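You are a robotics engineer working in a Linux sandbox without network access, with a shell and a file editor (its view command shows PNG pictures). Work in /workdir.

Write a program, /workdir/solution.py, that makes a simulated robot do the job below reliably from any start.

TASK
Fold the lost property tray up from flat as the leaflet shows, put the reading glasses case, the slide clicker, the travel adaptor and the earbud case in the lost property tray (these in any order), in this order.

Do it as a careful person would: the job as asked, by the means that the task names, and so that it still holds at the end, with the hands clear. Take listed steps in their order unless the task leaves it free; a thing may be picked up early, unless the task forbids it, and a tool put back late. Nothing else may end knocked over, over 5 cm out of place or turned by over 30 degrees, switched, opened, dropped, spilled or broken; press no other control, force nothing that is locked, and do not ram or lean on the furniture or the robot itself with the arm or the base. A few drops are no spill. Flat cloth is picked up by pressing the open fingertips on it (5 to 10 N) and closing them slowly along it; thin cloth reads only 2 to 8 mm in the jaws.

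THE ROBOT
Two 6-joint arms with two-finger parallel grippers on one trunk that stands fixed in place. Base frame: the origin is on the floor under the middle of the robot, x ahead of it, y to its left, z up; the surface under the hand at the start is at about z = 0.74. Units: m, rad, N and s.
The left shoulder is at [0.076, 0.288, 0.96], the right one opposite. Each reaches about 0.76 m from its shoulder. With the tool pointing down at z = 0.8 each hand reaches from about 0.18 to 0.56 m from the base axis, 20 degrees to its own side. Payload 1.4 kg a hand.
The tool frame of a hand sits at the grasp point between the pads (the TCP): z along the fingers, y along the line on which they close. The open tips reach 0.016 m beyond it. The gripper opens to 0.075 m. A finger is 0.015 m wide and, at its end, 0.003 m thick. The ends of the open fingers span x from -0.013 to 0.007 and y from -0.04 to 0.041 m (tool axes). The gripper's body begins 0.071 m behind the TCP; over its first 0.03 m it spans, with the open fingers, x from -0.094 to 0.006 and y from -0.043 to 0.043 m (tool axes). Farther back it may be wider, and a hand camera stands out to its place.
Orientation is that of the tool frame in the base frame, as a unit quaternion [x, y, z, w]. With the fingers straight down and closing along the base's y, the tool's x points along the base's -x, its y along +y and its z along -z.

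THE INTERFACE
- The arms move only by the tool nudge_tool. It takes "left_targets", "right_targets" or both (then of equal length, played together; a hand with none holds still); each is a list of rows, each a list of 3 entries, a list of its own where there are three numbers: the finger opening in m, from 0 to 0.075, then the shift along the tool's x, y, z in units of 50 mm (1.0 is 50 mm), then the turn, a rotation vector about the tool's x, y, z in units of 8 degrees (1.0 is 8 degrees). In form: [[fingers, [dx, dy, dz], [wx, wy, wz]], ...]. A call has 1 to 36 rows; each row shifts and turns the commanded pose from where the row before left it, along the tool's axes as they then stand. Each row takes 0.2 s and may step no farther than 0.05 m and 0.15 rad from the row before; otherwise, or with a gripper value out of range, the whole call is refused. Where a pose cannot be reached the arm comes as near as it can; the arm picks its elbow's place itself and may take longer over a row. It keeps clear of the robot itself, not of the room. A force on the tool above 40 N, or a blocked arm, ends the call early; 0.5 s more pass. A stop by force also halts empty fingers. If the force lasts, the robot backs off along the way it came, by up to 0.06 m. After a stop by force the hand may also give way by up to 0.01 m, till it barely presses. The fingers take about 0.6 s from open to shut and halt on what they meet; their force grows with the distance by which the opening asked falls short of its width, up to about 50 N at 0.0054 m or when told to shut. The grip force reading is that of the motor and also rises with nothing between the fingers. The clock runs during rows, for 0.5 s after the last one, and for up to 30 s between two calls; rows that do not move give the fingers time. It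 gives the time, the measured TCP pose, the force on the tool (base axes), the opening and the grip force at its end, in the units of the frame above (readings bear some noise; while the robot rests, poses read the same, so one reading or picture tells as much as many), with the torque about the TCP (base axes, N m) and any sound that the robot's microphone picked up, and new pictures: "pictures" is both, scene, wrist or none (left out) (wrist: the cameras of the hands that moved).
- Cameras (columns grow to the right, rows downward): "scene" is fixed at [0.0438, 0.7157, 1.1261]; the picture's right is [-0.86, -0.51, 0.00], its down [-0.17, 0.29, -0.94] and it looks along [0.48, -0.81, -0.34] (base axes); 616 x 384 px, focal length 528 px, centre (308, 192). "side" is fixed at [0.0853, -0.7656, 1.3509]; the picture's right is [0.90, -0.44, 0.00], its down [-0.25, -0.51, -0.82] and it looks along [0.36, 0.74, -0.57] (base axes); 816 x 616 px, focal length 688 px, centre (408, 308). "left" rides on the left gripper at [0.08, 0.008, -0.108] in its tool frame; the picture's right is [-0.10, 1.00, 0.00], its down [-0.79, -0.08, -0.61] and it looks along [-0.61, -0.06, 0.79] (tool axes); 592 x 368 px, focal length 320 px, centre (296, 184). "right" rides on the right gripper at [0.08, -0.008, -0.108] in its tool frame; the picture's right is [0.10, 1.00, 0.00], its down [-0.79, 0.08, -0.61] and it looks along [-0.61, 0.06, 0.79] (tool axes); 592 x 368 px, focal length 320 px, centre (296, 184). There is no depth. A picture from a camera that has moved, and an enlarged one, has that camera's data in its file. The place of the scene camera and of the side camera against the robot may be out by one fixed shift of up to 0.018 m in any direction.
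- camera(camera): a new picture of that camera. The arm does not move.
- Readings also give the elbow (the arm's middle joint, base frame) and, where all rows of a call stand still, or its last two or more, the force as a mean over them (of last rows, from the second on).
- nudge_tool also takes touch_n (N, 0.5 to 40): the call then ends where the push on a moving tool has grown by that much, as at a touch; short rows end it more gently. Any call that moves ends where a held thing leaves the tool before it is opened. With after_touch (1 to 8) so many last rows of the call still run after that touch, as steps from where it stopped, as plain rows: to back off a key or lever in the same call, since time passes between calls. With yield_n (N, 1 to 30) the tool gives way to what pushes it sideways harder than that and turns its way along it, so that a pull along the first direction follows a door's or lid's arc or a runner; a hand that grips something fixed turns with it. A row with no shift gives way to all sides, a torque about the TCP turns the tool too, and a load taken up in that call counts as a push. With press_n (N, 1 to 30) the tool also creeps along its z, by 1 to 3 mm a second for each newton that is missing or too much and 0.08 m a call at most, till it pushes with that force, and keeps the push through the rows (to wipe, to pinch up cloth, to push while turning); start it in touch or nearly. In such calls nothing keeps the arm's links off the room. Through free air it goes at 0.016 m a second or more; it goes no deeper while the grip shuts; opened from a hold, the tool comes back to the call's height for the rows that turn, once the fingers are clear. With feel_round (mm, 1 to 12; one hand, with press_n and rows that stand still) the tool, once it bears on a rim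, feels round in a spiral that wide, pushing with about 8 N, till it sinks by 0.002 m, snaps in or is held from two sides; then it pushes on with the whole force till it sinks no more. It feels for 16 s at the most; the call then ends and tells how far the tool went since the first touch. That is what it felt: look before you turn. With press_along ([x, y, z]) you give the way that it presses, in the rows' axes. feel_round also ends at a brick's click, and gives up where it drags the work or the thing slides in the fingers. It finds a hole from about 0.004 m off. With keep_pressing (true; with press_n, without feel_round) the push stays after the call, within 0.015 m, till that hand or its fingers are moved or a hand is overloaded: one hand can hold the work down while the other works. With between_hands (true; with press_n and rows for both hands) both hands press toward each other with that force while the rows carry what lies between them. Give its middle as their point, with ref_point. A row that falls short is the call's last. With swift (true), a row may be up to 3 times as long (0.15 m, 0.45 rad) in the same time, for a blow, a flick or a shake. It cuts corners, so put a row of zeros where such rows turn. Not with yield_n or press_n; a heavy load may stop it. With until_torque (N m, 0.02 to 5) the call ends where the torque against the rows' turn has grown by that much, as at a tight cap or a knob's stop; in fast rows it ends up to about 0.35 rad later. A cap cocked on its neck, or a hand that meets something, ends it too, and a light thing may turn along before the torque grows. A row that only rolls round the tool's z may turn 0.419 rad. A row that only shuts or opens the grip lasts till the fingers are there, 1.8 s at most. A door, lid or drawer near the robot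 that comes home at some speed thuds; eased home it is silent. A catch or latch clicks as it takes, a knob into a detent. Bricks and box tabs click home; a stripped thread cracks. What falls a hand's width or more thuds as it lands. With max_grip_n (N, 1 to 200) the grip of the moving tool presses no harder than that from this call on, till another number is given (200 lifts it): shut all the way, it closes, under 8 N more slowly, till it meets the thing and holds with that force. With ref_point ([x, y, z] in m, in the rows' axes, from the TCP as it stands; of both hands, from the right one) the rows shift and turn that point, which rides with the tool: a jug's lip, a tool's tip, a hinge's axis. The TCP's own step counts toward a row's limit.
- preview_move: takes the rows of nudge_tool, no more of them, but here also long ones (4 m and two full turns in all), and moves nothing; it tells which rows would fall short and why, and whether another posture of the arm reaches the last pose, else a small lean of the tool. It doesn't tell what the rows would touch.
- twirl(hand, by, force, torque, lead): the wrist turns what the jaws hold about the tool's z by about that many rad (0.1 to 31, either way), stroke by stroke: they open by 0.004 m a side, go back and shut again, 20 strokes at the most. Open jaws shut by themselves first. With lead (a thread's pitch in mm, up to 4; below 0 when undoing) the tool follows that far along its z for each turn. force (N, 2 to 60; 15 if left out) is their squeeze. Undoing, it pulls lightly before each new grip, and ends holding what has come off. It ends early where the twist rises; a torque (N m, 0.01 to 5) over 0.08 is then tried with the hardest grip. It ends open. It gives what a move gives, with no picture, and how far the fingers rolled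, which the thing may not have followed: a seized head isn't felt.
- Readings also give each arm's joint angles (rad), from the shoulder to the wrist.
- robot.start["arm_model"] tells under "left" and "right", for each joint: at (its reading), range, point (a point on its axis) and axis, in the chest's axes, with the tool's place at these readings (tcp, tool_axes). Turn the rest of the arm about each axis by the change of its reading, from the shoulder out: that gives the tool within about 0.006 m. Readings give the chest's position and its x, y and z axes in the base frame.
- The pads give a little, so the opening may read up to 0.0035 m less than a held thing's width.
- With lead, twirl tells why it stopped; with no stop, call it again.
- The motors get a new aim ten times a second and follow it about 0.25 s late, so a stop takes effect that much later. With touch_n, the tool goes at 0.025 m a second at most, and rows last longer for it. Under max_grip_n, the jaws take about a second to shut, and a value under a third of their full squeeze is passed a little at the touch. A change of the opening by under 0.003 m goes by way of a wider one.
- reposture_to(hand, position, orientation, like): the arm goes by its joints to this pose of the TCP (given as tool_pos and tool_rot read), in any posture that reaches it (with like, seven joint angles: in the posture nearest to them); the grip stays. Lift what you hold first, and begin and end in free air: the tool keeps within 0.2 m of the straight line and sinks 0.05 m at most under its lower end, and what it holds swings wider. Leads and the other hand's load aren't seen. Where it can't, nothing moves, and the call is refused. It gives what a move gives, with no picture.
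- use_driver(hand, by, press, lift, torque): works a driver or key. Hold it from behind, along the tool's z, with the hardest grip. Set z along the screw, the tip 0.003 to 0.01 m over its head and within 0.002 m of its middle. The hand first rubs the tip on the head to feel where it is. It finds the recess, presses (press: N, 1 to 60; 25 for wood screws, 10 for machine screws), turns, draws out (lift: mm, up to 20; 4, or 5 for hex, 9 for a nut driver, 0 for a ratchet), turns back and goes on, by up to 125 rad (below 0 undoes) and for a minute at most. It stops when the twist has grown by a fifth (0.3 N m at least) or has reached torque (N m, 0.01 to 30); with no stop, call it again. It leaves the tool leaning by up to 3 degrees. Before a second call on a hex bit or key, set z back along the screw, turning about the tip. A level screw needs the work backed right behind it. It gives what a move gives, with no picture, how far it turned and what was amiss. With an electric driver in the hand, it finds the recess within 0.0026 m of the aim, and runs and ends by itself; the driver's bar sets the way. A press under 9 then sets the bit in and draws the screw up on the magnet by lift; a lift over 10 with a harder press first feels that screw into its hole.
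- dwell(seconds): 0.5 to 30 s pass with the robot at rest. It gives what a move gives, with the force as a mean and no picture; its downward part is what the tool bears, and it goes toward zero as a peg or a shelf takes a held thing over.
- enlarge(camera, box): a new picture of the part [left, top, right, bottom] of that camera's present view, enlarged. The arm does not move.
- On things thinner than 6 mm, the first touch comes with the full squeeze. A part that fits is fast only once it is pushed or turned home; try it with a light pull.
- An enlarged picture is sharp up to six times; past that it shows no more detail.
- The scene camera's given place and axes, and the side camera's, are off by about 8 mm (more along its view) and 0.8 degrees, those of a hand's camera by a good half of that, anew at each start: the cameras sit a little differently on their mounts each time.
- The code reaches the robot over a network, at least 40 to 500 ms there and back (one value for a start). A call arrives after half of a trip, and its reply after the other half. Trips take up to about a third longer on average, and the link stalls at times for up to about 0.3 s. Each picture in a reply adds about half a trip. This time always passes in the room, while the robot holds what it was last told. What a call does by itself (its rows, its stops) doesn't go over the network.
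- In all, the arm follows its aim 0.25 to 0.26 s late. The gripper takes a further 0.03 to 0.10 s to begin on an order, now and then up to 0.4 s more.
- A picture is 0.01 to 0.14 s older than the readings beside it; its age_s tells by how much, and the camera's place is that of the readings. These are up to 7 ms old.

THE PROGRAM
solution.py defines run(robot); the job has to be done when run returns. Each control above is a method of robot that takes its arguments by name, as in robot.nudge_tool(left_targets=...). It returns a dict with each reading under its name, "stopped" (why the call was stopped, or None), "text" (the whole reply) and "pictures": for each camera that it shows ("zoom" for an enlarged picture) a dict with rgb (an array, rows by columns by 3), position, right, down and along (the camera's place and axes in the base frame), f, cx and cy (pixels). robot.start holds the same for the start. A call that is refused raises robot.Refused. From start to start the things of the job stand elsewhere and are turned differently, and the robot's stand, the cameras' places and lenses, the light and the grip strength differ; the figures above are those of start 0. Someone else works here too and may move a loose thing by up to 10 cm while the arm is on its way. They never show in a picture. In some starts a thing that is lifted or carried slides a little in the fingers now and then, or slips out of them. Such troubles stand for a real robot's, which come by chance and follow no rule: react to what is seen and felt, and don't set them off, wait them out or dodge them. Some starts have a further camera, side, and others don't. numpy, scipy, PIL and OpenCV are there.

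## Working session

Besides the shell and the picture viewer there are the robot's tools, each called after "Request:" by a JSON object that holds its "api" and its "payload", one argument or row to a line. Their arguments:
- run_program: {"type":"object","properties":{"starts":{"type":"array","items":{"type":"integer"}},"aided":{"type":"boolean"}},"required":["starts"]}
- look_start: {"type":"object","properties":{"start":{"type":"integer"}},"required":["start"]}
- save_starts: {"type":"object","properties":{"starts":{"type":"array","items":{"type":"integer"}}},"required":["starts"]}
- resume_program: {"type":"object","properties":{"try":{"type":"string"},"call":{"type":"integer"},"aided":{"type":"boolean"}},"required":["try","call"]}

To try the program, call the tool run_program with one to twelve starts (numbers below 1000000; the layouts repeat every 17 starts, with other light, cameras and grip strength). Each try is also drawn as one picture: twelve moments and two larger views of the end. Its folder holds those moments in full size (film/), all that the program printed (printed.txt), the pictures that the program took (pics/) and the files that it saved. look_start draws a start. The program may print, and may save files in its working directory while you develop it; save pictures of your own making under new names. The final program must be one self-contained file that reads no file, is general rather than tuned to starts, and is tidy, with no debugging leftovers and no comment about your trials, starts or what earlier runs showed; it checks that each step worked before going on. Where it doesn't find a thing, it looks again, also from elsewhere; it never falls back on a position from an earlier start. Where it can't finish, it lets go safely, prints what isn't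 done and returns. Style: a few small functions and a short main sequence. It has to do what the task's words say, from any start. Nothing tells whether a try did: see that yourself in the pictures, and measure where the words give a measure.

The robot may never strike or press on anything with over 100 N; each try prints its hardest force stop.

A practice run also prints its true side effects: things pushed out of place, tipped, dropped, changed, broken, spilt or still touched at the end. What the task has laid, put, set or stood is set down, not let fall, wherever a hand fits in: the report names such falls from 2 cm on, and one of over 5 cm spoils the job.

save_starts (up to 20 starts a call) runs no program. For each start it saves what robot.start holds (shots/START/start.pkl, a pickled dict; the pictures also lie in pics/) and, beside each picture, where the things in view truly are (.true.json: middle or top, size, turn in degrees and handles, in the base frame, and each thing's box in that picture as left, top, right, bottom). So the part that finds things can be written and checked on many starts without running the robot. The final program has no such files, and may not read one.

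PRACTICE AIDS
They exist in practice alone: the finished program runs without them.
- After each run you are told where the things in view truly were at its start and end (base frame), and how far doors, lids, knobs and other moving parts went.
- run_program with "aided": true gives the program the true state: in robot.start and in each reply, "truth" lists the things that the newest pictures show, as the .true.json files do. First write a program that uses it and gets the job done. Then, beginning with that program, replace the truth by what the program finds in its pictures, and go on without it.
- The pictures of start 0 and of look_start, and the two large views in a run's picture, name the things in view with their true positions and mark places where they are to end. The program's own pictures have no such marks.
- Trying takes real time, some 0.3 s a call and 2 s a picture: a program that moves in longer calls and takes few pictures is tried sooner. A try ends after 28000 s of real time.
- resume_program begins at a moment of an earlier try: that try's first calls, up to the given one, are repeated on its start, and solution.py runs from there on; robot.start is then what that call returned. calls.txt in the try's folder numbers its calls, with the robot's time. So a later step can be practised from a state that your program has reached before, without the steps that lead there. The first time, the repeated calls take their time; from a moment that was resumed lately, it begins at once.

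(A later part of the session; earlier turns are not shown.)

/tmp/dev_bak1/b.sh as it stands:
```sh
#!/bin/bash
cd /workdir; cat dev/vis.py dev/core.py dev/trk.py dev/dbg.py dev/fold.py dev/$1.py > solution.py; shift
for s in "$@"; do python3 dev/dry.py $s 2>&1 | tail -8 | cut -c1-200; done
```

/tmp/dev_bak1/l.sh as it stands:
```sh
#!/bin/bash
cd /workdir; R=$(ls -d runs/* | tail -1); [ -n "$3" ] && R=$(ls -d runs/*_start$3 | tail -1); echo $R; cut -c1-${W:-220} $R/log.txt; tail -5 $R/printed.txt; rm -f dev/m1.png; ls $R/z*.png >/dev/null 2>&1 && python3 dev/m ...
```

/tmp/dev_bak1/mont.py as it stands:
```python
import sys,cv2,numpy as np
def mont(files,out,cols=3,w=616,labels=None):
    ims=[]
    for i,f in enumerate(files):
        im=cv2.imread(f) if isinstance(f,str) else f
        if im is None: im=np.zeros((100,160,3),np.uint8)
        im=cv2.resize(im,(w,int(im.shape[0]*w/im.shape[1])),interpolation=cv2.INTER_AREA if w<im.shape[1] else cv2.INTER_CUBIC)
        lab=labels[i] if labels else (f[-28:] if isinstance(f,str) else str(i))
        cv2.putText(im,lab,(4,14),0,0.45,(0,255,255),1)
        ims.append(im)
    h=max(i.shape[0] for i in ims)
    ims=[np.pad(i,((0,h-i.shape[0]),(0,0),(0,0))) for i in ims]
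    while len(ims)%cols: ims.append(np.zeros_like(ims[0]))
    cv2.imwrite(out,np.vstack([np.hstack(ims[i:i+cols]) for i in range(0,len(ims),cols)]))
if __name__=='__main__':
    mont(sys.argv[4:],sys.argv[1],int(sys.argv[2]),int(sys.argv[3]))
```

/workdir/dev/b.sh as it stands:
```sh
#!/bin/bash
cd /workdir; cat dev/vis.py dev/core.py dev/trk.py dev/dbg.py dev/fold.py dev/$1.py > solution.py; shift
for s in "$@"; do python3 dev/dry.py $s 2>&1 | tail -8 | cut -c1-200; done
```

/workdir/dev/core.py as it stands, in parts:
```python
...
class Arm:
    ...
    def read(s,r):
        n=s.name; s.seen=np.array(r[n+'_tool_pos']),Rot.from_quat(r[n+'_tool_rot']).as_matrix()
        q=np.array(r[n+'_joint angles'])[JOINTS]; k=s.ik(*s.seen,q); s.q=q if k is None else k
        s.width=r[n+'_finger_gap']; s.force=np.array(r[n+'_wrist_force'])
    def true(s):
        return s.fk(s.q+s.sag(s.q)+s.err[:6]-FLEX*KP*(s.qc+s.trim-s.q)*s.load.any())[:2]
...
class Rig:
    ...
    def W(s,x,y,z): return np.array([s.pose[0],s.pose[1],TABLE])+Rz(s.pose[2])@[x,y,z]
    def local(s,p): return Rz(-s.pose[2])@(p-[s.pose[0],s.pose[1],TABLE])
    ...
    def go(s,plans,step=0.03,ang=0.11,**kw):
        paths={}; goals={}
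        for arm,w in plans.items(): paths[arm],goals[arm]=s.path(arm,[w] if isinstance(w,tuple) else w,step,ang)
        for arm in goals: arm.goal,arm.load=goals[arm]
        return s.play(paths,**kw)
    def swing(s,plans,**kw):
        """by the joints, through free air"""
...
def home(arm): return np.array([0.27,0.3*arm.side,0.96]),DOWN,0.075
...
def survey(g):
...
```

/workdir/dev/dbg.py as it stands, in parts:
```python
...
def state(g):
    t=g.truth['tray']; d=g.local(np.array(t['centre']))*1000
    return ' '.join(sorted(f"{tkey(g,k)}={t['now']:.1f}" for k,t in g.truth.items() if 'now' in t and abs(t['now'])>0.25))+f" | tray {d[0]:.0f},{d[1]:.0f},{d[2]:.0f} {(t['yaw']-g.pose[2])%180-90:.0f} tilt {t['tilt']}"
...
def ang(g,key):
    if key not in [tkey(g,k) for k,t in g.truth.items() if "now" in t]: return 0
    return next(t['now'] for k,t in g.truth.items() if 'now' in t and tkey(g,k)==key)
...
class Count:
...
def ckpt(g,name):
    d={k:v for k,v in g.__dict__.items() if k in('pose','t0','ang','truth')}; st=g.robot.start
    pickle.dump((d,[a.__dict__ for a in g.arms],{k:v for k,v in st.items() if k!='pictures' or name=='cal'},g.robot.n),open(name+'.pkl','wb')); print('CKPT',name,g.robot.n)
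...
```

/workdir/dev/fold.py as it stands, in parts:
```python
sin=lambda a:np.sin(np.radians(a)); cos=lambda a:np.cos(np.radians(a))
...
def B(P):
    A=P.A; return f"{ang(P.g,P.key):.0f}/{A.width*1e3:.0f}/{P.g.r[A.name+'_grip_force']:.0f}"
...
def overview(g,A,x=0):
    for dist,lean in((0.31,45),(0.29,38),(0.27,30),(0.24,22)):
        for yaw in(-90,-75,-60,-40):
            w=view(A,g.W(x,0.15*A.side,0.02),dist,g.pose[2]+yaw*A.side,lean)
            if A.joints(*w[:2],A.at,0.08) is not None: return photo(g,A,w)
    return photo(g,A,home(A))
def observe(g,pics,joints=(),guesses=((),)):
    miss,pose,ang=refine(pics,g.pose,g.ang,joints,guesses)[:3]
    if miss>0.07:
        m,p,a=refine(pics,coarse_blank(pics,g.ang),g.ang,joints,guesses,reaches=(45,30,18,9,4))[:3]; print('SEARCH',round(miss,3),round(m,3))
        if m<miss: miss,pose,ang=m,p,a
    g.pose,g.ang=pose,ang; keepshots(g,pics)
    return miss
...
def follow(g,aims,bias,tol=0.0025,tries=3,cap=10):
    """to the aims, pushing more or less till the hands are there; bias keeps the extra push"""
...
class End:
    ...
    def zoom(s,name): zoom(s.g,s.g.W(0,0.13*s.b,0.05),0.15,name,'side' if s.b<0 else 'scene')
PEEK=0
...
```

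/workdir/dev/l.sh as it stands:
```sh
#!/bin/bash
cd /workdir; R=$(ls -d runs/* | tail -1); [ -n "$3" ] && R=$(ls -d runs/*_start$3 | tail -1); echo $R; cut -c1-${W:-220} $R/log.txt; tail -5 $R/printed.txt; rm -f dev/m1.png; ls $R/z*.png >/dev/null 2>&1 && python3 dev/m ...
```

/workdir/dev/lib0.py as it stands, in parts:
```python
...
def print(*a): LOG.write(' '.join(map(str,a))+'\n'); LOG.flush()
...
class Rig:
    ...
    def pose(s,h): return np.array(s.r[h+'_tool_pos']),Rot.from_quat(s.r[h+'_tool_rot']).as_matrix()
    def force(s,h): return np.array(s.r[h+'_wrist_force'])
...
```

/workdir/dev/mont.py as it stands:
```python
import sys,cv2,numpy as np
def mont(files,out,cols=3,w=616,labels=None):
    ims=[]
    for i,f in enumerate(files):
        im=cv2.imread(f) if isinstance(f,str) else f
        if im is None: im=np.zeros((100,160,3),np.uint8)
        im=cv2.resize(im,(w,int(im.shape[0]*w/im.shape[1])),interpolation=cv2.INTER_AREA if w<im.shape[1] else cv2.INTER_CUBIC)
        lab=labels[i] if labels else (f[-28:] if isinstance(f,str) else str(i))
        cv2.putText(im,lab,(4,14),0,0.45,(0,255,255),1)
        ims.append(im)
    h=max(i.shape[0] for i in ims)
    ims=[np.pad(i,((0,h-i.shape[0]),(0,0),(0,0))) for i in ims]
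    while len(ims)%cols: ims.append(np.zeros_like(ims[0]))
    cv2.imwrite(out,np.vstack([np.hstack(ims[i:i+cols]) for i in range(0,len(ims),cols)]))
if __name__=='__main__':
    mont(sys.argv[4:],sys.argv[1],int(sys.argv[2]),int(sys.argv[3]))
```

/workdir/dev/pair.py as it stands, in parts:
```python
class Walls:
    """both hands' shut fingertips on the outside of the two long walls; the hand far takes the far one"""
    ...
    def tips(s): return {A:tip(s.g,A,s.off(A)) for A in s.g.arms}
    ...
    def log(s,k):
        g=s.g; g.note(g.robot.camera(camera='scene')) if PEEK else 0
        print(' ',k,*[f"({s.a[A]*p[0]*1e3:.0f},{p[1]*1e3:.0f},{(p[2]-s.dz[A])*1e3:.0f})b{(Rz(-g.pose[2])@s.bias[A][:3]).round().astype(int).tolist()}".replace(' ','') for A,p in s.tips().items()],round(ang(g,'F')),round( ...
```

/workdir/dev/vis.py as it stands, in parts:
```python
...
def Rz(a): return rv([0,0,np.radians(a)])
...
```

```bash
cd /workdir; cat > dev/e35.py <<'E'
exec(open('/workdir/dev/pair.py').read()); PEEK=1
def lift(P,A,B,H,lean):
    g=P.g; E=0.1293; P.dz={a:0 for a in g.arms}
    g.swing({A:P(A,E+0.012,0.08,lean),B:P(B,0.02,0.08,-8)},hold=1); g.go({A:P(A,E+0.012,0.015,lean),B:P(B,0.02,0.018,-8)})
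    g.go({A:P(A,E+0.012,0,lean,0,11),B:P(B,0.02,0.003,-8,0,11)},step=0.006); P.dz[A]=P.tips()[A][2]; held=B.true()
    hold=lambda H:(*held,None,P(B,0.02,0.003,-8,H,19)[3])
    g.go({A:P(A,E,0,lean,H,4),B:hold(H/2)},step=0.01,hold=1); P.log('in'); r=P.a[A]*P.tips()[A][0]
    if r<E-0.012: return
    for th in(0,4,10,20,35,50,70):
        g.go({A:P(A,r-0.053*(1-cos(th)),0.053*sin(th),lean,H,-min(3.5,th/3))},step=0.004,hold=1); P.log(th)
        if th>=10 and ang(g,'F' if P.a[A]>0 else 'N')<2: break
    g.go({A:P(A,E+0.012,0.03,lean)}); g.go({A:P(A,E,0.09,lean),B:(*held,None)}); g.go({B:P(B,0.02,0.09,-8)}); P.log('end')
    return ang(g,'F' if P.a[A]>0 else 'N')>10
def run(robot):
    g=Rig(Count(robot)); survey(g); L,R=g.arms; ckpt(g,'cal')
    P=Walls(g,L,0.04,pitch=(-30,-10)); both=lambda *k,**kw:{A:P(A,*k,**kw) for A in g.arms}
    for A,B in((L,R),(R,L)):
        for H,lean in((6,-5),(8,-12)):
            try:
                if lift(P,A,B,H,lean): break
            except Unreachable as e: print(e)
    if min(ang(g,'F'),ang(g,'N'))<15: return
    P.dz={a:0.003 for a in g.arms}; g.swing({A:home(A) for A in g.arms}); observe(g,[overview(g,L)],[('wall',1),('wall',-1)],[(30,30)]); g.swing({L:home(L)}); print(g.pose,g.ang,state(g))
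    g.swing(both(0.14,0.08,0)); g.go(both(0.138,0.01,0)); th0=g.ang['wall',1]
    for th in(th0,45,60,75,90):
        follow(g,both(0.0765+0.053*cos(th)+0.001,max(0.01,0.053*sin(th)-0.013),-5,6),P.bias,0.005,3,6); P.log(round(th))
    for th,lean in((105,-8),(120,-15),(135,-20),(150,-22),(164,-22)):
        F=0.13*(min(th,140)-50); follow(g,both(0.0765+0.04*cos(th)+0.0015*sin(th),0.0015+0.04*sin(th)-0.0015*cos(th),lean,F*sin(th)*0.7,-F*cos(th)),P.bias,0.004,3,8); P.log(th)
    zoom(g,g.W(0,0,0.03),0.2,'flat','scene')
    for th,lean in((135,-20),(105,-8)):
        F=0.13*(th-90); g.go(both(0.0765+0.04*cos(th),0.04*sin(th),lean,F*sin(th),-F*cos(th)))
    g.go(both(0.1,0.045,0)); g.go(both(0.1,0.1,0)); P.log('end')
E
dev/b.sh e35
```

```text
(no output)
```

Request:
{"api": "run_program", "payload": {
  "starts": [4],
  "aided": true
}}

```text
start 4: the program ran to its end; ended at 74 s after 55 calls; force stops 0; side effects: lost tray is still touched; picture: runs/066_start4/film.png
truly, at the start (base frame, m): lost property tray middle [0.401, -0.001, 0.741], turned 97.0 degrees; reading glasses case middle [0.439, 0.33, 0.756], turned -54.0 degrees; lost property tray inside top [0.397, -0.002, 0.743], turned 97.0 degrees; slide clicker middle [0.426, -0.485, 0.75], turned 120.0 degrees; travel adaptor middle [0.309, -0.352, 0.759], turned -102.0 degrees; earbud case middle [0.292, 0.314, 0.752], turned 23.0 degrees; lost property tray right back ear middle [0.282, 0.14, 0.741], turned to 0.0 degrees (shut 90.0, open 0.0); lost property tray right outer wall middle [0.384, 0.148, 0.741], turned to 0.0 degrees (shut 90.0, open 0.0); lost property tray right wall top middle [0.38, 0.177, 0.741], turned to 0.0 degrees (shut 90.0, open 0.0); lost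 property tray right inner wall middle [0.377, 0.207, 0.741], turned to 0.0 degrees (shut 90.0, open 0.0); lost property tray back wall middle [0.299, -0.013, 0.741], turned to 0.0 degrees (shut 90.0, open 0.0); lost property tray right front ear middle [0.485, 0.164, 0.741], turned to 0.0 degrees (shut 90.0, open 0.0); lost property tray left back ear middle [0.318, -0.166, 0.741], turned to 0.0 degrees (shut 90.0, open 0.0); lost property tray front wall middle [0.504, 0.011, 0.741], turned to 0.0 degrees (shut 90.0, open 0.0); lost property tray left wall top middle [0.422, -0.18, 0.741], turned to 0.0 degrees (shut 90.0, open 0.0); lost property tray left outer wall middle [0.419, -0.15, 0.741], turned to 0.0 degrees (shut 90.0, open 0.0)
truly, at the end (base frame, m): lost property tray middle [0.396, 0.001, 0.741], turned 97.0 degrees; reading glasses case middle [0.439, 0.33, 0.756], turned -54.0 degrees; lost property tray inside top [0.392, 0.001, 0.743], turned 97.0 degrees; slide clicker middle [0.426, -0.485, 0.75], turned 120.0 degrees; travel adaptor middle [0.309, -0.352, 0.759], turned -102.0 degrees; earbud case middle [0.292, 0.314, 0.752], turned 23.0 degrees; lost property tray back wall middle [0.294, -0.012, 0.742], turned to 0.0 degrees (shut 90.0, open 0.0); lost property tray right outer wall middle [0.376, 0.15, 0.741], turned to 0.0 degrees (shut 90.0, open 0.0); lost property tray front wall middle [0.498, 0.015, 0.742], turned to 0.4 degrees (shut 90.0, open 0.0); lost property tray right front ear middle [0.477, 0.168, 0.742], turned to 0.0 degrees (shut 90.0, open 0.0); lost property tray right wall top middle [0.372, 0.18, 0.742], turned to -0.0 degrees (shut 90.0, open 0.0); lost property tray right back ear middle [0.275, 0.141, 0.742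], turned to 0.0 degrees (shut 90.0, open 0.0); lost property tray right inner wall middle [0.369, 0.209, 0.742], turned to -0.0 degrees (shut 90.0, open 0.0); lost property tray left back ear middle [0.315, -0.165, 0.742], turned to 0.0 degrees (shut 90.0, open 0.0); lost property tray left outer wall middle [0.415, -0.147, 0.742], turned to 0.1 degrees (shut 90.0, open 0.0); lost property tray left front ear middle [0.517, -0.138, 0.742], turned to 0.0 degrees (shut 90.0, open 0.0)
truly, parts that move: lost property tray right back ear turns from 90 (shut) to 0 (open) degrees: 0 at the start, 0 to 0 on the way, 0 at the end; lost property tray right outer wall turns from 90 (shut) to 0 (open) degrees: 0 at the start, 0 to 0 on the way, 0 at the end; lost property tray right wall top turns from 90 (shut) to 0 (open) degrees: 0 at the start, 0 to 0 on the way, -0 at the end; lost property tray right inner wall turns from 90 (shut) to 0 (open) degrees: 0 at the start, 0 to 0 on the way, -0 at the end; lost property tray back wall turns from 90 (shut) to 0 (open) degrees: 0 at the start, 0 to 0 on the way, 0 at the end; lost property tray right front ear turns from 90 (shut) to 0 (open) degrees: 0 at the start, 0 to 0 on the way, 0 at the end; lost property tray left back ear turns from 90 (shut) to 0 (open) degrees: 0 at the start, 0 to 0 on the way, 0 at the end; lost property tray front wall turns from 90 (shut) to 0 (open) degrees: 0 at the start, 0 to 6.8 on the way, 0.4 at the end
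```

```bash
cd /workdir; W=150 dev/l.sh 1 700
```

```text
runs/066_start4
CAL [ 0.392  -0.0026  7.0614] 1473 1631 0.2 [2, 2]
CKPT cal 13
  in (127,56,0)b[0,0,0] (25,21,8)b[0,0,0] 0 0  9,0,1 -0 tilt 0
  0 (126,57,-1)b[0,0,0] (26,22,8)b[0,0,0] 0 0  9,0,1 -0 tilt 0
  4 (126,57,-0)b[0,0,0] (26,22,8)b[0,0,0] 1 0  9,0,1 -0 tilt 0
  10 (125,58,5)b[0,0,0] (26,22,8)b[0,0,0] 7 0  9,0,1 -0 tilt 0
  20 (76,45,21)b[0,0,0] (26,22,8)b[0,0,0] 0 0  9,0,1 -0 tilt 0
  end (130,54,89)b[0,0,0] (22,24,86)b[0,0,0] 0 0  9,0,1 -0 tilt 0
  in (128,55,-2)b[0,0,0] (26,21,7)b[0,0,0] 0 0  9,0,1 -0 tilt 0
  0 (128,56,-3)b[0,0,0] (26,21,7)b[0,0,0] 0 0  9,0,1 -0 tilt 0
  4 (128,56,-1)b[0,0,0] (26,21,8)b[0,0,0] 1 0  9,0,1 -0 tilt 0
  10 (66,44,11)b[0,0,0] (26,21,7)b[0,0,0] 0 0  9,0,1 -0 tilt 0
  end (130,51,88)b[0,0,0] (22,23,87)b[0,0,0] 0 0  9,0,1 -0 tilt 0
  in (14,56,6)b[0,0,0] (96,34,10)b[0,0,0] 0 0  10,0,1 -0 tilt 0
  in (12,55,7)b[0,0,0] (87,39,16)b[0,0,0] 0 0  4,3,1 -0 tilt 0
```

```bash
cd /workdir; cat > dev/e35.py <<'E'
exec(open('/workdir/dev/pair.py').read()); PEEK=1
def lift(P,A,B,rest):
    g=P.g; E=0.0765+0.053*cos(rest); z0=0.053*sin(rest); P.dz={a:0.002 for a in g.arms}; flat=rest<8; key='N' if P.a[A]>0 else 'F'
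    g.swing({A:P(A,E+0.014,0.08,-3),B:P(B,0.103,0.08,-3)},hold=1); g.go({A:P(A,E+0.014,0.013,-3),B:P(B,0.103,0.016,-3)})
    g.go({A:P(A,E+0.014,0,-3,0,11 if flat else 0),B:P(B,0.103,0.002,-3,0,11)},step=0.006); held=B.true()
    if flat: P.dz[A]=P.tips()[A][2]
    hold=lambda H:(*held,None,P(B,0.103,0.003,-3,H,19)[3])
    g.go({A:P(A,E,0,-3,6 if flat else 2,8*flat),B:hold(2)},step=0.01,hold=1); P.log('in'); r=P.a[A]*P.tips()[A][0]
    if r<E-0.014: return
    l=np.hypot(r+0.0765,z0); t0=np.degrees(np.arcsin(z0/l))
    for th in(6,14,25,38,50,62):
        g.go({A:P(A,l*cos(th+t0)-0.0765,l*sin(th+t0)-z0-th*1e-4,-3-th/3,6-th/20,-1)},step=0.008,hold=0); P.log(th)
        if th>=14 and ang(g,key)<4: break
    zoom(g,g.W(0,0,0.08),0.25,'up','scene')
    g.go({A:[P(A,l*cos(th+t0)-0.0765,l*sin(th+t0)-z0,-3-th/3,1) for th in(45,30)]}); g.go({A:P(A,E+0.01,0.12,-5)}); P.log('off')
    g.go({B:(*held,None,P(B,0.103,0.003,-3,0,3)[3])}); g.go({B:[P(B,0.12,0.02,-3),P(B,0.12,0.09,-3)]},step=0.01); P.log('end')
    return ang(g,key)>10
def run(robot):
    g=Rig(Count(robot)); survey(g); L,R=g.arms; ckpt(g,'cal')
    P=Walls(g,L,0.04,pitch=(-30,-10)); both=lambda *k,**kw:{A:P(A,*k,**kw) for A in g.arms}
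    for A,B in((L,R),(R,L)):
        if not (lift(P,A,B,0 if A is L else g.ang['wall',-1])): return
        g.swing({A:home(A) for A in g.arms}); observe(g,[overview(g,L)],[('wall',1),('wall',-1)],[(0 if A is L else 27,27)]); g.swing({L:home(L)}); print(g.pose,g.ang['wall',1],g.ang['wall',-1],state(g))
    ckpt(g,'two'); P.dz={a:0.003 for a in g.arms}
    g.swing(both(0.142,0.08,0)); g.go(both(0.14,0.008,0)); th0=g.ang['wall',1]
    for th in(th0,45,60,75,90):
        follow(g,both(0.0765+0.053*cos(th)+0.001,max(0.008,0.053*sin(th)-0.013),-5,2 if th==th0 else 6),P.bias,0.006,2,3); P.log(round(th))
    for th,lean in((105,-12),(120,-20),(135,-22),(150,-22),(164,-22)):
        F=0.13*(min(th,140)-50); follow(g,both(0.0765+0.04*cos(th)+0.0015*sin(th),0.0015+0.04*sin(th)-0.0015*cos(th),lean,F*sin(th)*0.7,-F*cos(th)),P.bias,0.004,3,8); P.log(th)
    zoom(g,g.W(0,0,0.03),0.2,'flat','scene')
    for th,lean in((135,-20),(105,-8)):
        F=0.13*(th-90); g.go(both(0.0765+0.04*cos(th),0.04*sin(th),lean,F*sin(th),-F*cos(th)))
    g.go(both(0.1,0.045,0)); g.go(both(0.1,0.1,0)); P.log('end')
E
dev/b.sh e35
```

```text
(no output)
```

Request:
{"api": "run_program", "payload": {
  "starts": [4],
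  "aided": true
}}

```text
start 4: the program ran to its end; ended at 49 s after 29 calls; force stops 0; side effects: none; picture: runs/067_start4/film.png
truly, at the start (base frame, m): lost property tray middle [0.401, -0.001, 0.741], turned 97.0 degrees; reading glasses case middle [0.439, 0.33, 0.756], turned -54.0 degrees; lost property tray inside top [0.397, -0.002, 0.743], turned 97.0 degrees; slide clicker middle [0.426, -0.485, 0.75], turned 120.0 degrees; travel adaptor middle [0.309, -0.352, 0.759], turned -102.0 degrees; earbud case middle [0.292, 0.314, 0.752], turned 23.0 degrees; lost property tray right back ear middle [0.282, 0.14, 0.741], turned to 0.0 degrees (shut 90.0, open 0.0); lost property tray right outer wall middle [0.384, 0.148, 0.741], turned to 0.0 degrees (shut 90.0, open 0.0); lost property tray right wall top middle [0.38, 0.177, 0.741], turned to 0.0 degrees (shut 90.0, open 0.0); lost property tray right inner wall middle [0.377, 0.207, 0.741], turned to 0.0 degrees (shut 90.0, open 0.0); lost property tray back wall middle [0.299, -0.013, 0.741], turned to 0.0 degrees (shut 90.0, open 0.0); lost property tray right front ear middle [0.485, 0.164, 0.741], turned to 0.0 degrees (shut 90.0, open 0.0); lost property tray left back ear middle [0.318, -0.166, 0.741], turned to 0.0 degrees (shut 90.0, open 0.0); lost property tray front wall middle [0.504, 0.011, 0.741], turned to 0.0 degrees (shut 90.0, open 0.0); lost property tray left wall top middle [0.422, -0.18, 0.741], turned to 0.0 degrees (shut 90.0, open 0.0); lost property tray left outer wall middle [0.419, -0.15, 0.741], turned to 0.0 degrees (shut 90.0, open 0.0)
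truly, at the end (base frame, m): lost property tray middle [0.401, -0.002, 0.742], turned 97.0 degrees; reading glasses case middle [0.439, 0.33, 0.756], turned -54.0 degrees; lost property tray inside top [0.397, -0.002, 0.743], turned 97.0 degrees; slide clicker middle [0.426, -0.485, 0.75], turned 120.0 degrees; travel adaptor middle [0.309, -0.352, 0.759], turned -102.0 degrees; earbud case middle [0.292, 0.314, 0.752], turned 23.0 degrees; lost property tray back wall middle [0.298, -0.014, 0.742], turned to -0.0 degrees (shut 90.0, open 0.0); lost property tray front wall middle [0.503, 0.011, 0.742], turned to 0.8 degrees (shut 90.0, open 0.0); lost property tray right back ear middle [0.282, 0.14, 0.742], turned to 0.1 degrees (shut 90.0, open 0.0); lost property tray right front ear middle [0.484, 0.164, 0.742], turned to -0.0 degrees (shut 90.0, open 0.0); lost property tray right outer wall middle [0.383, 0.147, 0.742], turned to 0.2 degrees (shut 90.0, open 0.0); lost property tray left back ear middle [0.318, -0.167, 0.742], turned to 0.1 degrees (shut 90.0, open 0.0); lost property tray right wall top middle [0.38, 0.177, 0.742], turned to -0.0 degrees (shut 90.0, open 0.0); lost property tray left outer wall middle [0.419, -0.15, 0.742], turned to 0.1 degrees (shut 90.0, open 0.0); lost property tray right inner wall middle [0.376, 0.206, 0.742], turned to -0.0 degrees (shut 90.0, open 0.0); card tray leaflet middle [0.706, -0.111, 0.873], turned -80.0 degrees
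truly, parts that move: lost property tray right back ear turns from 90 (shut) to 0 (open) degrees: 0 at the start, 0 to 0.1 on the way, 0.1 at the end; lost property tray right outer wall turns from 90 (shut) to 0 (open) degrees: 0 at the start, 0 to 0.2 on the way, 0.2 at the end; lost property tray right wall top turns from 90 (shut) to 0 (open) degrees: 0 at the start, 0 to 0 on the way, -0 at the end; lost property tray right inner wall turns from 90 (shut) to 0 (open) degrees: 0 at the start, 0 to 0 on the way, -0 at the end; lost property tray back wall turns from 90 (shut) to 0 (open) degrees: 0 at the start, -0.1 to 0 on the way, -0 at the end; lost property tray right front ear turns from 90 (shut) to 0 (open) degrees: 0 at the start, 0 to 0 on the way, -0 at the end; lost property tray left back ear turns from 90 (shut) to 0 (open) degrees: 0 at the start, 0 to 0.1 on the way, 0.1 at the end; lost property tray front wall turns from 90 (shut) to 0 (open) degrees: 0 at the start, 0 to 0.8 on the way, 0.8 at the end
```

```bash
cd /workdir; W=150 dev/l.sh 3 500
```

```text
runs/067_start4
CAL [ 0.3923 -0.0023  7.1515] 1468 1629 0.19 [2, 2]
CKPT cal 13
  in (136,55,1)b[0,0,0] (107,21,6)b[0,0,0] 0 0  9,0,2 -0 tilt 0
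  6 (95,53,19)b[0,0,0] (107,21,6)b[0,0,0] 1 0  9,0,2 -0 tilt 0
  14 (88,50,47)b[0,0,0] (107,21,6)b[0,0,0] 1 0  9,0,2 -0 tilt 0
  off (134,53,115)b[0,0,0] (107,21,6)b[0,0,0] 1 0  9,0,2 -0 tilt 0
  end (134,53,115)b[0,0,0] (120,27,87)b[0,0,0] 1 0  9,-1,2 -0 tilt 0
```

```bash
cd /workdir; python3 - <<'E'
p='dev/e35.py'; s=open(p).read()
s=s.replace("""    g.go({A:P(A,E,0,-3,6 if flat else 2,8*flat),B:hold(2)},step=0.01,hold=1); P.log('in'); r=P.a[A]*P.tips()[A][0]
""","""    for H,V in((5,6),(6,3),(6,1)) if flat else((2,0),):
        g.go({A:P(A,E-0.003,0,-3,H,V),B:hold(2)},step=0.01,hold=1); P.log('in'); r=P.a[A]*P.tips()[A][0]
""").replace("for th in(6,14,25","for th in(2,6,14,25")
open(p,'w').write(s)
E
dev/b.sh e35
```

```text
(no output)
```

Request:
{"api": "run_program", "payload": {
  "starts": [4],
  "aided": true
}}

```text
start 4: the program ran to its end; ended at 52 s after 35 calls; force stops 0; side effects: none; picture: runs/068_start4/film.png
truly, at the start (base frame, m): lost property tray middle [0.401, -0.001, 0.741], turned 97.0 degrees; reading glasses case middle [0.439, 0.33, 0.756], turned -54.0 degrees; lost property tray inside top [0.397, -0.002, 0.743], turned 97.0 degrees; slide clicker middle [0.426, -0.485, 0.75], turned 120.0 degrees; travel adaptor middle [0.309, -0.352, 0.759], turned -102.0 degrees; earbud case middle [0.292, 0.314, 0.752], turned 23.0 degrees; lost property tray right back ear middle [0.282, 0.14, 0.741], turned to 0.0 degrees (shut 90.0, open 0.0); lost property tray right outer wall middle [0.384, 0.148, 0.741], turned to 0.0 degrees (shut 90.0, open 0.0); lost property tray right wall top middle [0.38, 0.177, 0.741], turned to 0.0 degrees (shut 90.0, open 0.0); lost property tray right inner wall middle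 [0.377, 0.207, 0.741], turned to 0.0 degrees (shut 90.0, open 0.0); lost property tray back wall middle [0.299, -0.013, 0.741], turned to 0.0 degrees (shut 90.0, open 0.0); lost property tray right front ear middle [0.485, 0.164, 0.741], turned to 0.0 degrees (shut 90.0, open 0.0); lost property tray left back ear middle [0.318, -0.166, 0.741], turned to 0.0 degrees (shut 90.0, open 0.0); lost property tray front wall middle [0.504, 0.011, 0.741], turned to 0.0 degrees (shut 90.0, open 0.0); lost property tray left wall top middle [0.422, -0.18, 0.741], turned to 0.0 degrees (shut 90.0, open 0.0); lost property tray left outer wall middle [0.419, -0.15, 0.741], turned to 0.0 degrees (shut 90.0, open 0.0)
truly, at the end (base frame, m): lost property tray middle [0.401, -0.001, 0.742], turned 97.0 degrees; reading glasses case middle [0.439, 0.33, 0.756], turned -54.0 degrees; lost property tray inside top [0.397, -0.002, 0.743], turned 97.0 degrees; slide clicker middle [0.426, -0.485, 0.75], turned 120.0 degrees; travel adaptor middle [0.309, -0.352, 0.759], turned -102.0 degrees; earbud case middle [0.292, 0.314, 0.752], turned 23.0 degrees; lost property tray back wall middle [0.299, -0.013, 0.742], turned to -0.0 degrees (shut 90.0, open 0.0); lost property tray front wall middle [0.504, 0.011, 0.742], turned to 0.8 degrees (shut 90.0, open 0.0); lost property tray right back ear middle [0.282, 0.14, 0.742], turned to 0.1 degrees (shut 90.0, open 0.0); lost property tray right front ear middle [0.484, 0.164, 0.742], turned to -0.0 degrees (shut 90.0, open 0.0); lost property tray right outer wall middle [0.384, 0.148, 0.742], turned to 0.0 degrees (shut 90.0, open 0.0); lost property tray left back ear middle [0.318, -0.167, 0.742], turned to 0.1 degrees (shut 90.0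, open 0.0); lost property tray right wall top middle [0.38, 0.177, 0.742], turned to -0.0 degrees (shut 90.0, open 0.0); lost property tray left outer wall middle [0.419, -0.15, 0.742], turned to 0.0 degrees (shut 90.0, open 0.0); lost property tray right inner wall middle [0.377, 0.206, 0.742], turned to -0.0 degrees (shut 90.0, open 0.0); card tray leaflet middle [0.706, -0.111, 0.873], turned -80.0 degrees
truly, parts that move: lost property tray right back ear turns from 90 (shut) to 0 (open) degrees: 0 at the start, 0 to 0.1 on the way, 0.1 at the end; lost property tray right outer wall turns from 90 (shut) to 0 (open) degrees: 0 at the start, 0 to 0.1 on the way, 0 at the end; lost property tray right wall top turns from 90 (shut) to 0 (open) degrees: 0 at the start, 0 to 0 on the way, -0 at the end; lost property tray right inner wall turns from 90 (shut) to 0 (open) degrees: 0 at the start, 0 to 0 on the way, -0 at the end; lost property tray back wall turns from 90 (shut) to 0 (open) degrees: 0 at the start, -0.1 to 4.6 on the way, -0 at the end; lost property tray right front ear turns from 90 (shut) to 0 (open) degrees: 0 at the start, -0.1 to 0 on the way, -0 at the end; lost property tray left back ear turns from 90 (shut) to 0 (open) degrees: 0 at the start, 0 to 0.1 on the way, 0.1 at the end; lost property tray front wall turns from 90 (shut) to 0 (open) degrees: 0 at the start, 0 to 0.8 on the way, 0.8 at the end
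```

```bash
cd /workdir; W=150 dev/l.sh 3 500
```

```text
runs/068_start4
CAL [ 0.3919 -0.0027  6.9577] 1457 1631 0.19 [2, 2]
CKPT cal 13
  in (133,56,0)b[0,0,0] (107,21,6)b[0,0,0] 0 0  9,1,2 0 tilt 0
  in (127,56,0)b[0,0,0] (107,21,6)b[0,0,0] 0 0  9,1,2 0 tilt 0
  in (127,57,-1)b[0,0,0] (107,21,6)b[0,0,0] 0 0  9,1,2 0 tilt 0
  2 (126,57,5)b[0,0,0] (107,21,6)b[0,0,0] 0 2  9,1,4 0 tilt 2
  6 (126,58,15)b[0,0,0] (107,21,6)b[0,0,0] 1 5  9,1,8 0 tilt 5
  14 (82,51,46)b[0,0,0] (107,21,6)b[0,0,0] 1 0  9,1,2 0 tilt 0
  off (135,51,122)b[0,0,0] (107,21,6)b[0,0,0] 1 0  9,1,2 0 tilt 0
  end (135,51,122)b[0,0,0] (120,27,86)b[0,0,0] 1 0  9,1,2 0 tilt 0
```

```bash
cd /workdir; cat > dev/e36.py <<'E'
exec(open('/workdir/dev/pair.py').read()); PEEK=1
def trial(P,A,B,H,lean,top,step):
    g=P.g; E=0.1293; P.dz={a:0.002 for a in g.arms}; key='N' if P.a[A]>0 else 'F'
    g.swing({A:P(A,E+0.012,0.06,lean),B:P(B,0.1,0.06,-3)},hold=1); g.go({A:P(A,E+0.012,0.013,lean),B:P(B,0.1,0.016,-3)})
    g.go({A:P(A,E+0.012,0,lean,0,11),B:P(B,0.1,0.002,-3,0,11)},step=0.008); held=B.true(); P.dz[A]=P.tips()[A][2]
    hold=lambda H:(*held,None,P(B,0.1,0.003,-3,H,21)[3])
    g.go({A:[P(A,E,0,lean,h,v) for h,v in((6,8),(6,8),(7,5),(7,5),(7,4),(H,2))],B:hold(H-4)},step=0.01,hold=1); r=P.a[A]*P.tips()[A][0]; l=r+0.0765; L=[round(r*1e3)]
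    if abs(r-E)<0.012:
        for th in(top/2,top):
            g.go({A:P(A,l*cos(th)-0.0765,l*sin(th),lean,H,-1)},step=step,pictures='scene'); L.append((round(ang(g,key)),round(P.a[A]*P.tips()[A][0]*1e3),A.force.round().astype(int).tolist()))
            if ang(g,key)<2: break
    print(A.name,H,lean,step,*L,state(g).split('| tray')[1])
    g.go({A:P(A,E+0.02,0.05,lean)}); g.go({B:(*held,None)}); g.go({B:P(B,0.1,0.06,-3)})
    d=g.local(np.array(g.truth['tray']['centre'])); g.pose[:2]+=(Rz(g.pose[2])@(d-[0.009,0,0]))[:2]; g.pose[2]=g.truth['tray']['yaw']-90
def run(robot):
    g=Rig(Count(robot)); survey(g); L,R=g.arms; ckpt(g,'cal')
    P=Walls(g,L,0.04,pitch=(-30,-10))
    for A,B,H,lean,step in((L,R,10,-3,0.008),(L,R,10,6,0.008),(L,R,7,-3,0.02),(L,R,10,-12,0.008),(R,L,10,0,0.008),(R,L,7,0,0.008),(R,L,10,-10,0.008),(R,L,13,0,0.008)):
        try: trial(P,A,B,H,lean,14,step)
        except Unreachable as e: print(e)
E
dev/b.sh e36
```

```text
(no output)
```

Request:
{"api": "run_program", "payload": {
  "starts": [4],
  "aided": true
}}

```text
start 4: the program ran to its end; ended at 131 s after 80 calls; force stops 1, the hardest at 40 N; side effects: none; picture: runs/069_start4/film.png
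truly, at the start (base frame, m): lost property tray middle [0.401, -0.001, 0.741], turned 97.0 degrees; reading glasses case middle [0.439, 0.33, 0.756], turned -54.0 degrees; lost property tray inside top [0.397, -0.002, 0.743], turned 97.0 degrees; slide clicker middle [0.426, -0.485, 0.75], turned 120.0 degrees; travel adaptor middle [0.309, -0.352, 0.759], turned -102.0 degrees; earbud case middle [0.292, 0.314, 0.752], turned 23.0 degrees; lost property tray right back ear middle [0.282, 0.14, 0.741], turned to 0.0 degrees (shut 90.0, open 0.0); lost property tray right outer wall middle [0.384, 0.148, 0.741], turned to 0.0 degrees (shut 90.0, open 0.0); lost property tray right wall top middle [0.38, 0.177, 0.741], turned to 0.0 degrees (shut 90.0, open 0.0); lost property tray right inner wall middle [0.377, 0.207, 0.741], turned to 0.0 degrees (shut 90.0, open 0.0); lost property tray back wall middle [0.299, -0.013, 0.741], turned to 0.0 degrees (shut 90.0, open 0.0); lost property tray right front ear middle [0.485, 0.164, 0.741], turned to 0.0 degrees (shut 90.0, open 0.0); lost property tray left back ear middle [0.318, -0.166, 0.741], turned to 0.0 degrees (shut 90.0, open 0.0); lost property tray front wall middle [0.504, 0.011, 0.741], turned to 0.0 degrees (shut 90.0, open 0.0); lost property tray left wall top middle [0.422, -0.18, 0.741], turned to 0.0 degrees (shut 90.0, open 0.0); lost property tray left outer wall middle [0.419, -0.15, 0.741], turned to 0.0 degrees (shut 90.0, open 0.0)
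truly, at the end (base frame, m): lost property tray middle [0.351, 0.016, 0.741], turned 103.0 degrees; reading glasses case middle [0.439, 0.33, 0.756], turned -54.0 degrees; lost property tray inside top [0.347, 0.015, 0.743], turned 103.0 degrees; slide clicker middle [0.426, -0.485, 0.75], turned 120.0 degrees; travel adaptor middle [0.309, -0.352, 0.759], turned -102.0 degrees; earbud case middle [0.292, 0.314, 0.752], turned 23.0 degrees; lost property tray front wall middle [0.452, 0.04, 0.741], turned to -0.0 degrees (shut 90.0, open 0.0); lost property tray back wall middle [0.251, -0.007, 0.742], turned to 0.7 degrees (shut 90.0, open 0.0); lost property tray right front ear middle [0.416, 0.19, 0.742], turned to 0.8 degrees (shut 90.0, open 0.0); lost property tray right outer wall middle [0.317, 0.162, 0.742], turned to 0.0 degrees (shut 90.0, open 0.0); lost property tray right wall top middle [0.311, 0.192, 0.742], turned to 0.0 degrees (shut 90.0, open 0.0); lost property tray right back ear middle [0.217, 0.144, 0.742], turned to -0.0 degrees (shut 90.0, open 0.0); lost property tray right inner wall middle [0.304, 0.22, 0.742], turned to 0.0 degrees (shut 90.0, open 0.0); lost property tray left back ear middle [0.287, -0.157, 0.742], turned to 0.1 degrees (shut 90.0, open 0.0); lost property tray left front ear middle [0.485, -0.111, 0.742], turned to 0.4 degrees (shut 90.0, open 0.0); lost property tray left outer wall middle [0.385, -0.13, 0.742], turned to 0.1 degrees (shut 90.0, open 0.0)
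truly, parts that move: lost property tray right back ear turns from 90 (shut) to 0 (open) degrees: 0 at the start, -0.1 to 0.2 on the way, -0 at the end; lost property tray right outer wall turns from 90 (shut) to 0 (open) degrees: 0 at the start, 0 to 1.3 on the way, 0 at the end; lost property tray right wall top turns from 90 (shut) to 0 (open) degrees: 0 at the start, -0.1 to 0 on the way, 0 at the end; lost property tray right inner wall turns from 90 (shut) to 0 (open) degrees: 0 at the start, 0 to 0 on the way, 0 at the end; lost property tray back wall turns from 90 (shut) to 0 (open) degrees: 0 at the start, -0.1 to 12.8 on the way, 0.7 at the end; lost property tray right front ear turns from 90 (shut) to 0 (open) degrees: 0 at the start, -0.2 to 1.2 on the way, 0.8 at the end; lost property tray left back ear turns from 90 (shut) to 0 (open) degrees: 0 at the start, -0.1 to 0.1 on the way, 0.1 at the end; lost property tray front wall turns from 90 (shut) to 0 (open) degrees: 0 at the start, 0 to 9.7 on the way, -0 at the end
```

```bash
cd /workdir; W=150 dev/l.sh 3 500
```

```text
runs/069_start4
CAL [ 0.3921 -0.0023  6.9393] 1467 1631 0.2 [2, 2]
CKPT cal 13
left 10 -3 0.008 130 (5, 128, [13, 2, -3]) (12, 125, [10, 4, -1])  8,0,18 0 tilt 12
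left 10 6 0.008 130 (5, 128, [12, 2, -2]) (12, 123, [18, 1, -2])  7,0,18 0 tilt 12
left 7 -3 0.02 127 (6, 127, [16, -1, -3]) (12, 122, [6, 2, -1])  7,0,18 0 tilt 12
left 10 -12 0.008 131 (7, 129, [20, 0, -2]) (13, 125, [9, 3, -1])  7,0,19 0 tilt 13
STOP the force on the tool  trial:666 [[7, -3, 0], [-2, -3, 3]] row 4 (left 
STOP the arm was blocked (h trial:668 [[8, -3, 3], [0, 0, 0]] row 10 (left
right 10 0 0.008 136 (0, 53, [-2, -1, -2])  13,-0,2 0 tilt 0
STOP  trial:671 [[6, 0, 24], [-2, 5, -4]] row 3 (row 3  the arm would meet the other arm;
right 7 0 0.008 133 (6, 131, [-2, 5, -4]) (10, 122, [-5, 5, -3])  10,-0,15 0 tilt 10
STOP the arm was blocked (h trial:666 [[7, 0, 19], [-1, -1, 2]] row 4 (left 
right 10 -10 0.008 68  -16,12,2 3 tilt 0
STOP  trial:665 [[9, -2, -2], [-1, -1, 0]] row 2 (row 2  the arm would meet the robot's bo
STOP  trial:666 [[-1, 0, 4], [-1, -1, 1]] row 1 (row 1  the arm would meet the robot's bo
STOP the arm was blocked (h trial:668 [[4, -2, 4], [0, 0, 1]] row 10 (left
right 13 0 0.008 40  10,-2,1 0 tilt 0
```

```bash
cd /workdir; python3 - <<'E'
p='dev/e35.py'; s=open(p).read()
a=s.index("    g.go({A:P(A,E+0.014,0,-3,0,11"); b=s.index("    zoom(g,g.W(0,0,0.08)")
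s=s[:a]+'''    N=20 if flat else 12; g.go({A:P(A,E+0.012,0,-3,0,11) if flat else P(A,E+0.012,0.004,-3),B:P(B,0.103,0.002,-3,0,10)},step=0.008); held=B.true()
    if flat: P.dz[A]=P.tips()[A][2]
    hold=lambda H:(*held,None,P(B,0.103,0.003,-3,H,N)[3])
    g.go({A:[P(A,E,0,-3,h,v) for h,v in((6,8),(6,8),(7,5),(7,5),(7,4),(9,2))] if flat else P(A,E-0.003,0.005,-3,1.5),B:hold(5 if flat else 1)},step=0.01,hold=1); r=P.a[A]*P.tips()[A][0]; P.log('in')
    if r<E-0.014: return
    l=np.hypot(r+0.0765,z0); t0=np.degrees(np.arcsin(z0/l))
    arc=lambda th:P(A,l*cos(th+t0)-0.0765,l*sin(th+t0)-z0+0.005*(not flat)-max(th-14,0)*2e-4,-3-th/3,np.interp(th,(14,40),(9 if flat else 4,3)),-1)
    for ths in((7,14,22),(31,40),(51,62)):
        g.go({A:[arc(th) for th in ths],B:hold((5 if flat else 1)*(ths[0]<10))},step=0.012); P.log(ths[-1])
        if ang(g,key)<4: break
'''+s[b:]
open(p,'w').write(s)
E
dev/b.sh e35
```

```text
(no output)
```

Request:
{"api": "run_program", "payload": {
  "starts": [4],
  "aided": true
}}

```text
start 4: the program ran to its end; ended at 49 s after 27 calls; force stops 0; side effects: none; picture: runs/070_start4/film.png
truly, at the start (base frame, m): lost property tray middle [0.401, -0.001, 0.741], turned 97.0 degrees; reading glasses case middle [0.439, 0.33, 0.756], turned -54.0 degrees; lost property tray inside top [0.397, -0.002, 0.743], turned 97.0 degrees; slide clicker middle [0.426, -0.485, 0.75], turned 120.0 degrees; travel adaptor middle [0.309, -0.352, 0.759], turned -102.0 degrees; earbud case middle [0.292, 0.314, 0.752], turned 23.0 degrees; lost property tray right back ear middle [0.282, 0.14, 0.741], turned to 0.0 degrees (shut 90.0, open 0.0); lost property tray right outer wall middle [0.384, 0.148, 0.741], turned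 to 0.0 degrees (shut 90.0, open 0.0); lost property tray right wall top middle [0.38, 0.177, 0.741], turned to 0.0 degrees (shut 90.0, open 0.0); lost property tray right inner wall middle [0.377, 0.207, 0.741], turned to 0.0 degrees (shut 90.0, open 0.0); lost property tray back wall middle [0.299, -0.013, 0.741], turned to 0.0 degrees (shut 90.0, open 0.0); lost property tray right front ear middle [0.485, 0.164, 0.741], turned to 0.0 degrees (shut 90.0, open 0.0); lost property tray left back ear middle [0.318, -0.166, 0.741], turned to 0.0 degrees (shut 90.0, open 0.0); lost property tray front wall middle [0.504, 0.011, 0.741], turned to 0.0 degrees (shut 90.0, open 0.0); lost property tray left wall top middle [0.422, -0.18, 0.741], turned to 0.0 degrees (shut 90.0, open 0.0); lost property tray left outer wall middle [0.419, -0.15, 0.741], turned to 0.0 degrees (shut 90.0, open 0.0)
truly, at the end (base frame, m): lost property tray middle [0.399, -0.003, 0.742], turned 96.0 degrees; reading glasses case middle [0.439, 0.33, 0.756], turned -54.0 degrees; lost property tray inside top [0.395, -0.004, 0.743], turned 96.0 degrees; slide clicker middle [0.426, -0.485, 0.75], turned 120.0 degrees; travel adaptor middle [0.309, -0.352, 0.759], turned -102.0 degrees; earbud case middle [0.292, 0.314, 0.752], turned 23.0 degrees; lost property tray back wall middle [0.297, -0.014, 0.742], turned to -0.0 degrees (shut 90.0, open 0.0); lost property tray front wall middle [0.502, 0.008, 0.742], turned to 0.4 degrees (shut 90.0, open 0.0); lost property tray right back ear middle [0.281, 0.139, 0.742], turned to 0.2 degrees (shut 90.0, open 0.0); lost property tray right front ear middle [0.484, 0.161, 0.742], turned to 0.0 degrees (shut 90.0, open 0.0); lost property tray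 right outer wall middle [0.383, 0.146, 0.742], turned to 0.2 degrees (shut 90.0, open 0.0); lost property tray left back ear middle [0.315, -0.168, 0.742], turned to 0.2 degrees (shut 90.0, open 0.0); lost property tray right wall top middle [0.38, 0.176, 0.742], turned to -0.0 degrees (shut 90.0, open 0.0); lost property tray left outer wall middle [0.416, -0.152, 0.742], turned to 0.0 degrees (shut 90.0, open 0.0); lost property tray right inner wall middle [0.376, 0.205, 0.742], turned to -0.0 degrees (shut 90.0, open 0.0); lost property tray left front ear middle [0.518, -0.145, 0.742], turned to 0.0 degrees (shut 90.0, open 0.0)
truly, parts that move: lost property tray right back ear turns from 90 (shut) to 0 (open) degrees: 0 at the start, 0 to 0.2 on the way, 0.2 at the end; lost property tray right outer wall turns from 90 (shut) to 0 (open) degrees: 0 at the start, 0 to 0.2 on the way, 0.2 at the end; lost property tray right wall top turns from 90 (shut) to 0 (open) degrees: 0 at the start, 0 to 0 on the way, -0 at the end; lost property tray right inner wall turns from 90 (shut) to 0 (open) degrees: 0 at the start, 0 to 0 on the way, -0 at the end; lost property tray back wall turns from 90 (shut) to 0 (open) degrees: 0 at the start, -0.1 to 0 on the way, -0 at the end; lost property tray right front ear turns from 90 (shut) to 0 (open) degrees: 0 at the start, 0 to 0 on the way, 0 at the end; lost property tray left back ear turns from 90 (shut) to 0 (open) degrees: 0 at the start, 0 to 0.2 on the way, 0.2 at the end; lost property tray front wall turns from 90 (shut) to 0 (open) degrees: 0 at the start, 0 to 0.4 on the way, 0.4 at the end
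```

```bash
cd /workdir; W=150 dev/l.sh 3 500
```

```text
runs/070_start4
CAL [ 0.3923 -0.0024  7.0881] 1456 1629 0.2 [2, 2]
CKPT cal 13
STOP the arm was blocked (h lift:669 [[-10, 4, 13], [-2, -4, 13]] row 8 (left 
  in (130,57,-1)b[0,0,0] (111,19,5)b[0,0,0] 0 0  9,0,2 -0 tilt 0
  22 (49,48,77)b[0,0,0] (111,21,5)b[0,0,0] 0 0  8,-2,2 -1 tilt 0
  off (131,50,120)b[0,0,0] (111,21,5)b[0,0,0] 0 0  8,-2,2 -1 tilt 0
  end (130,50,118)b[0,0,0] (119,27,83)b[0,0,0] 0 0  7,-1,2 -1 tilt 0
```

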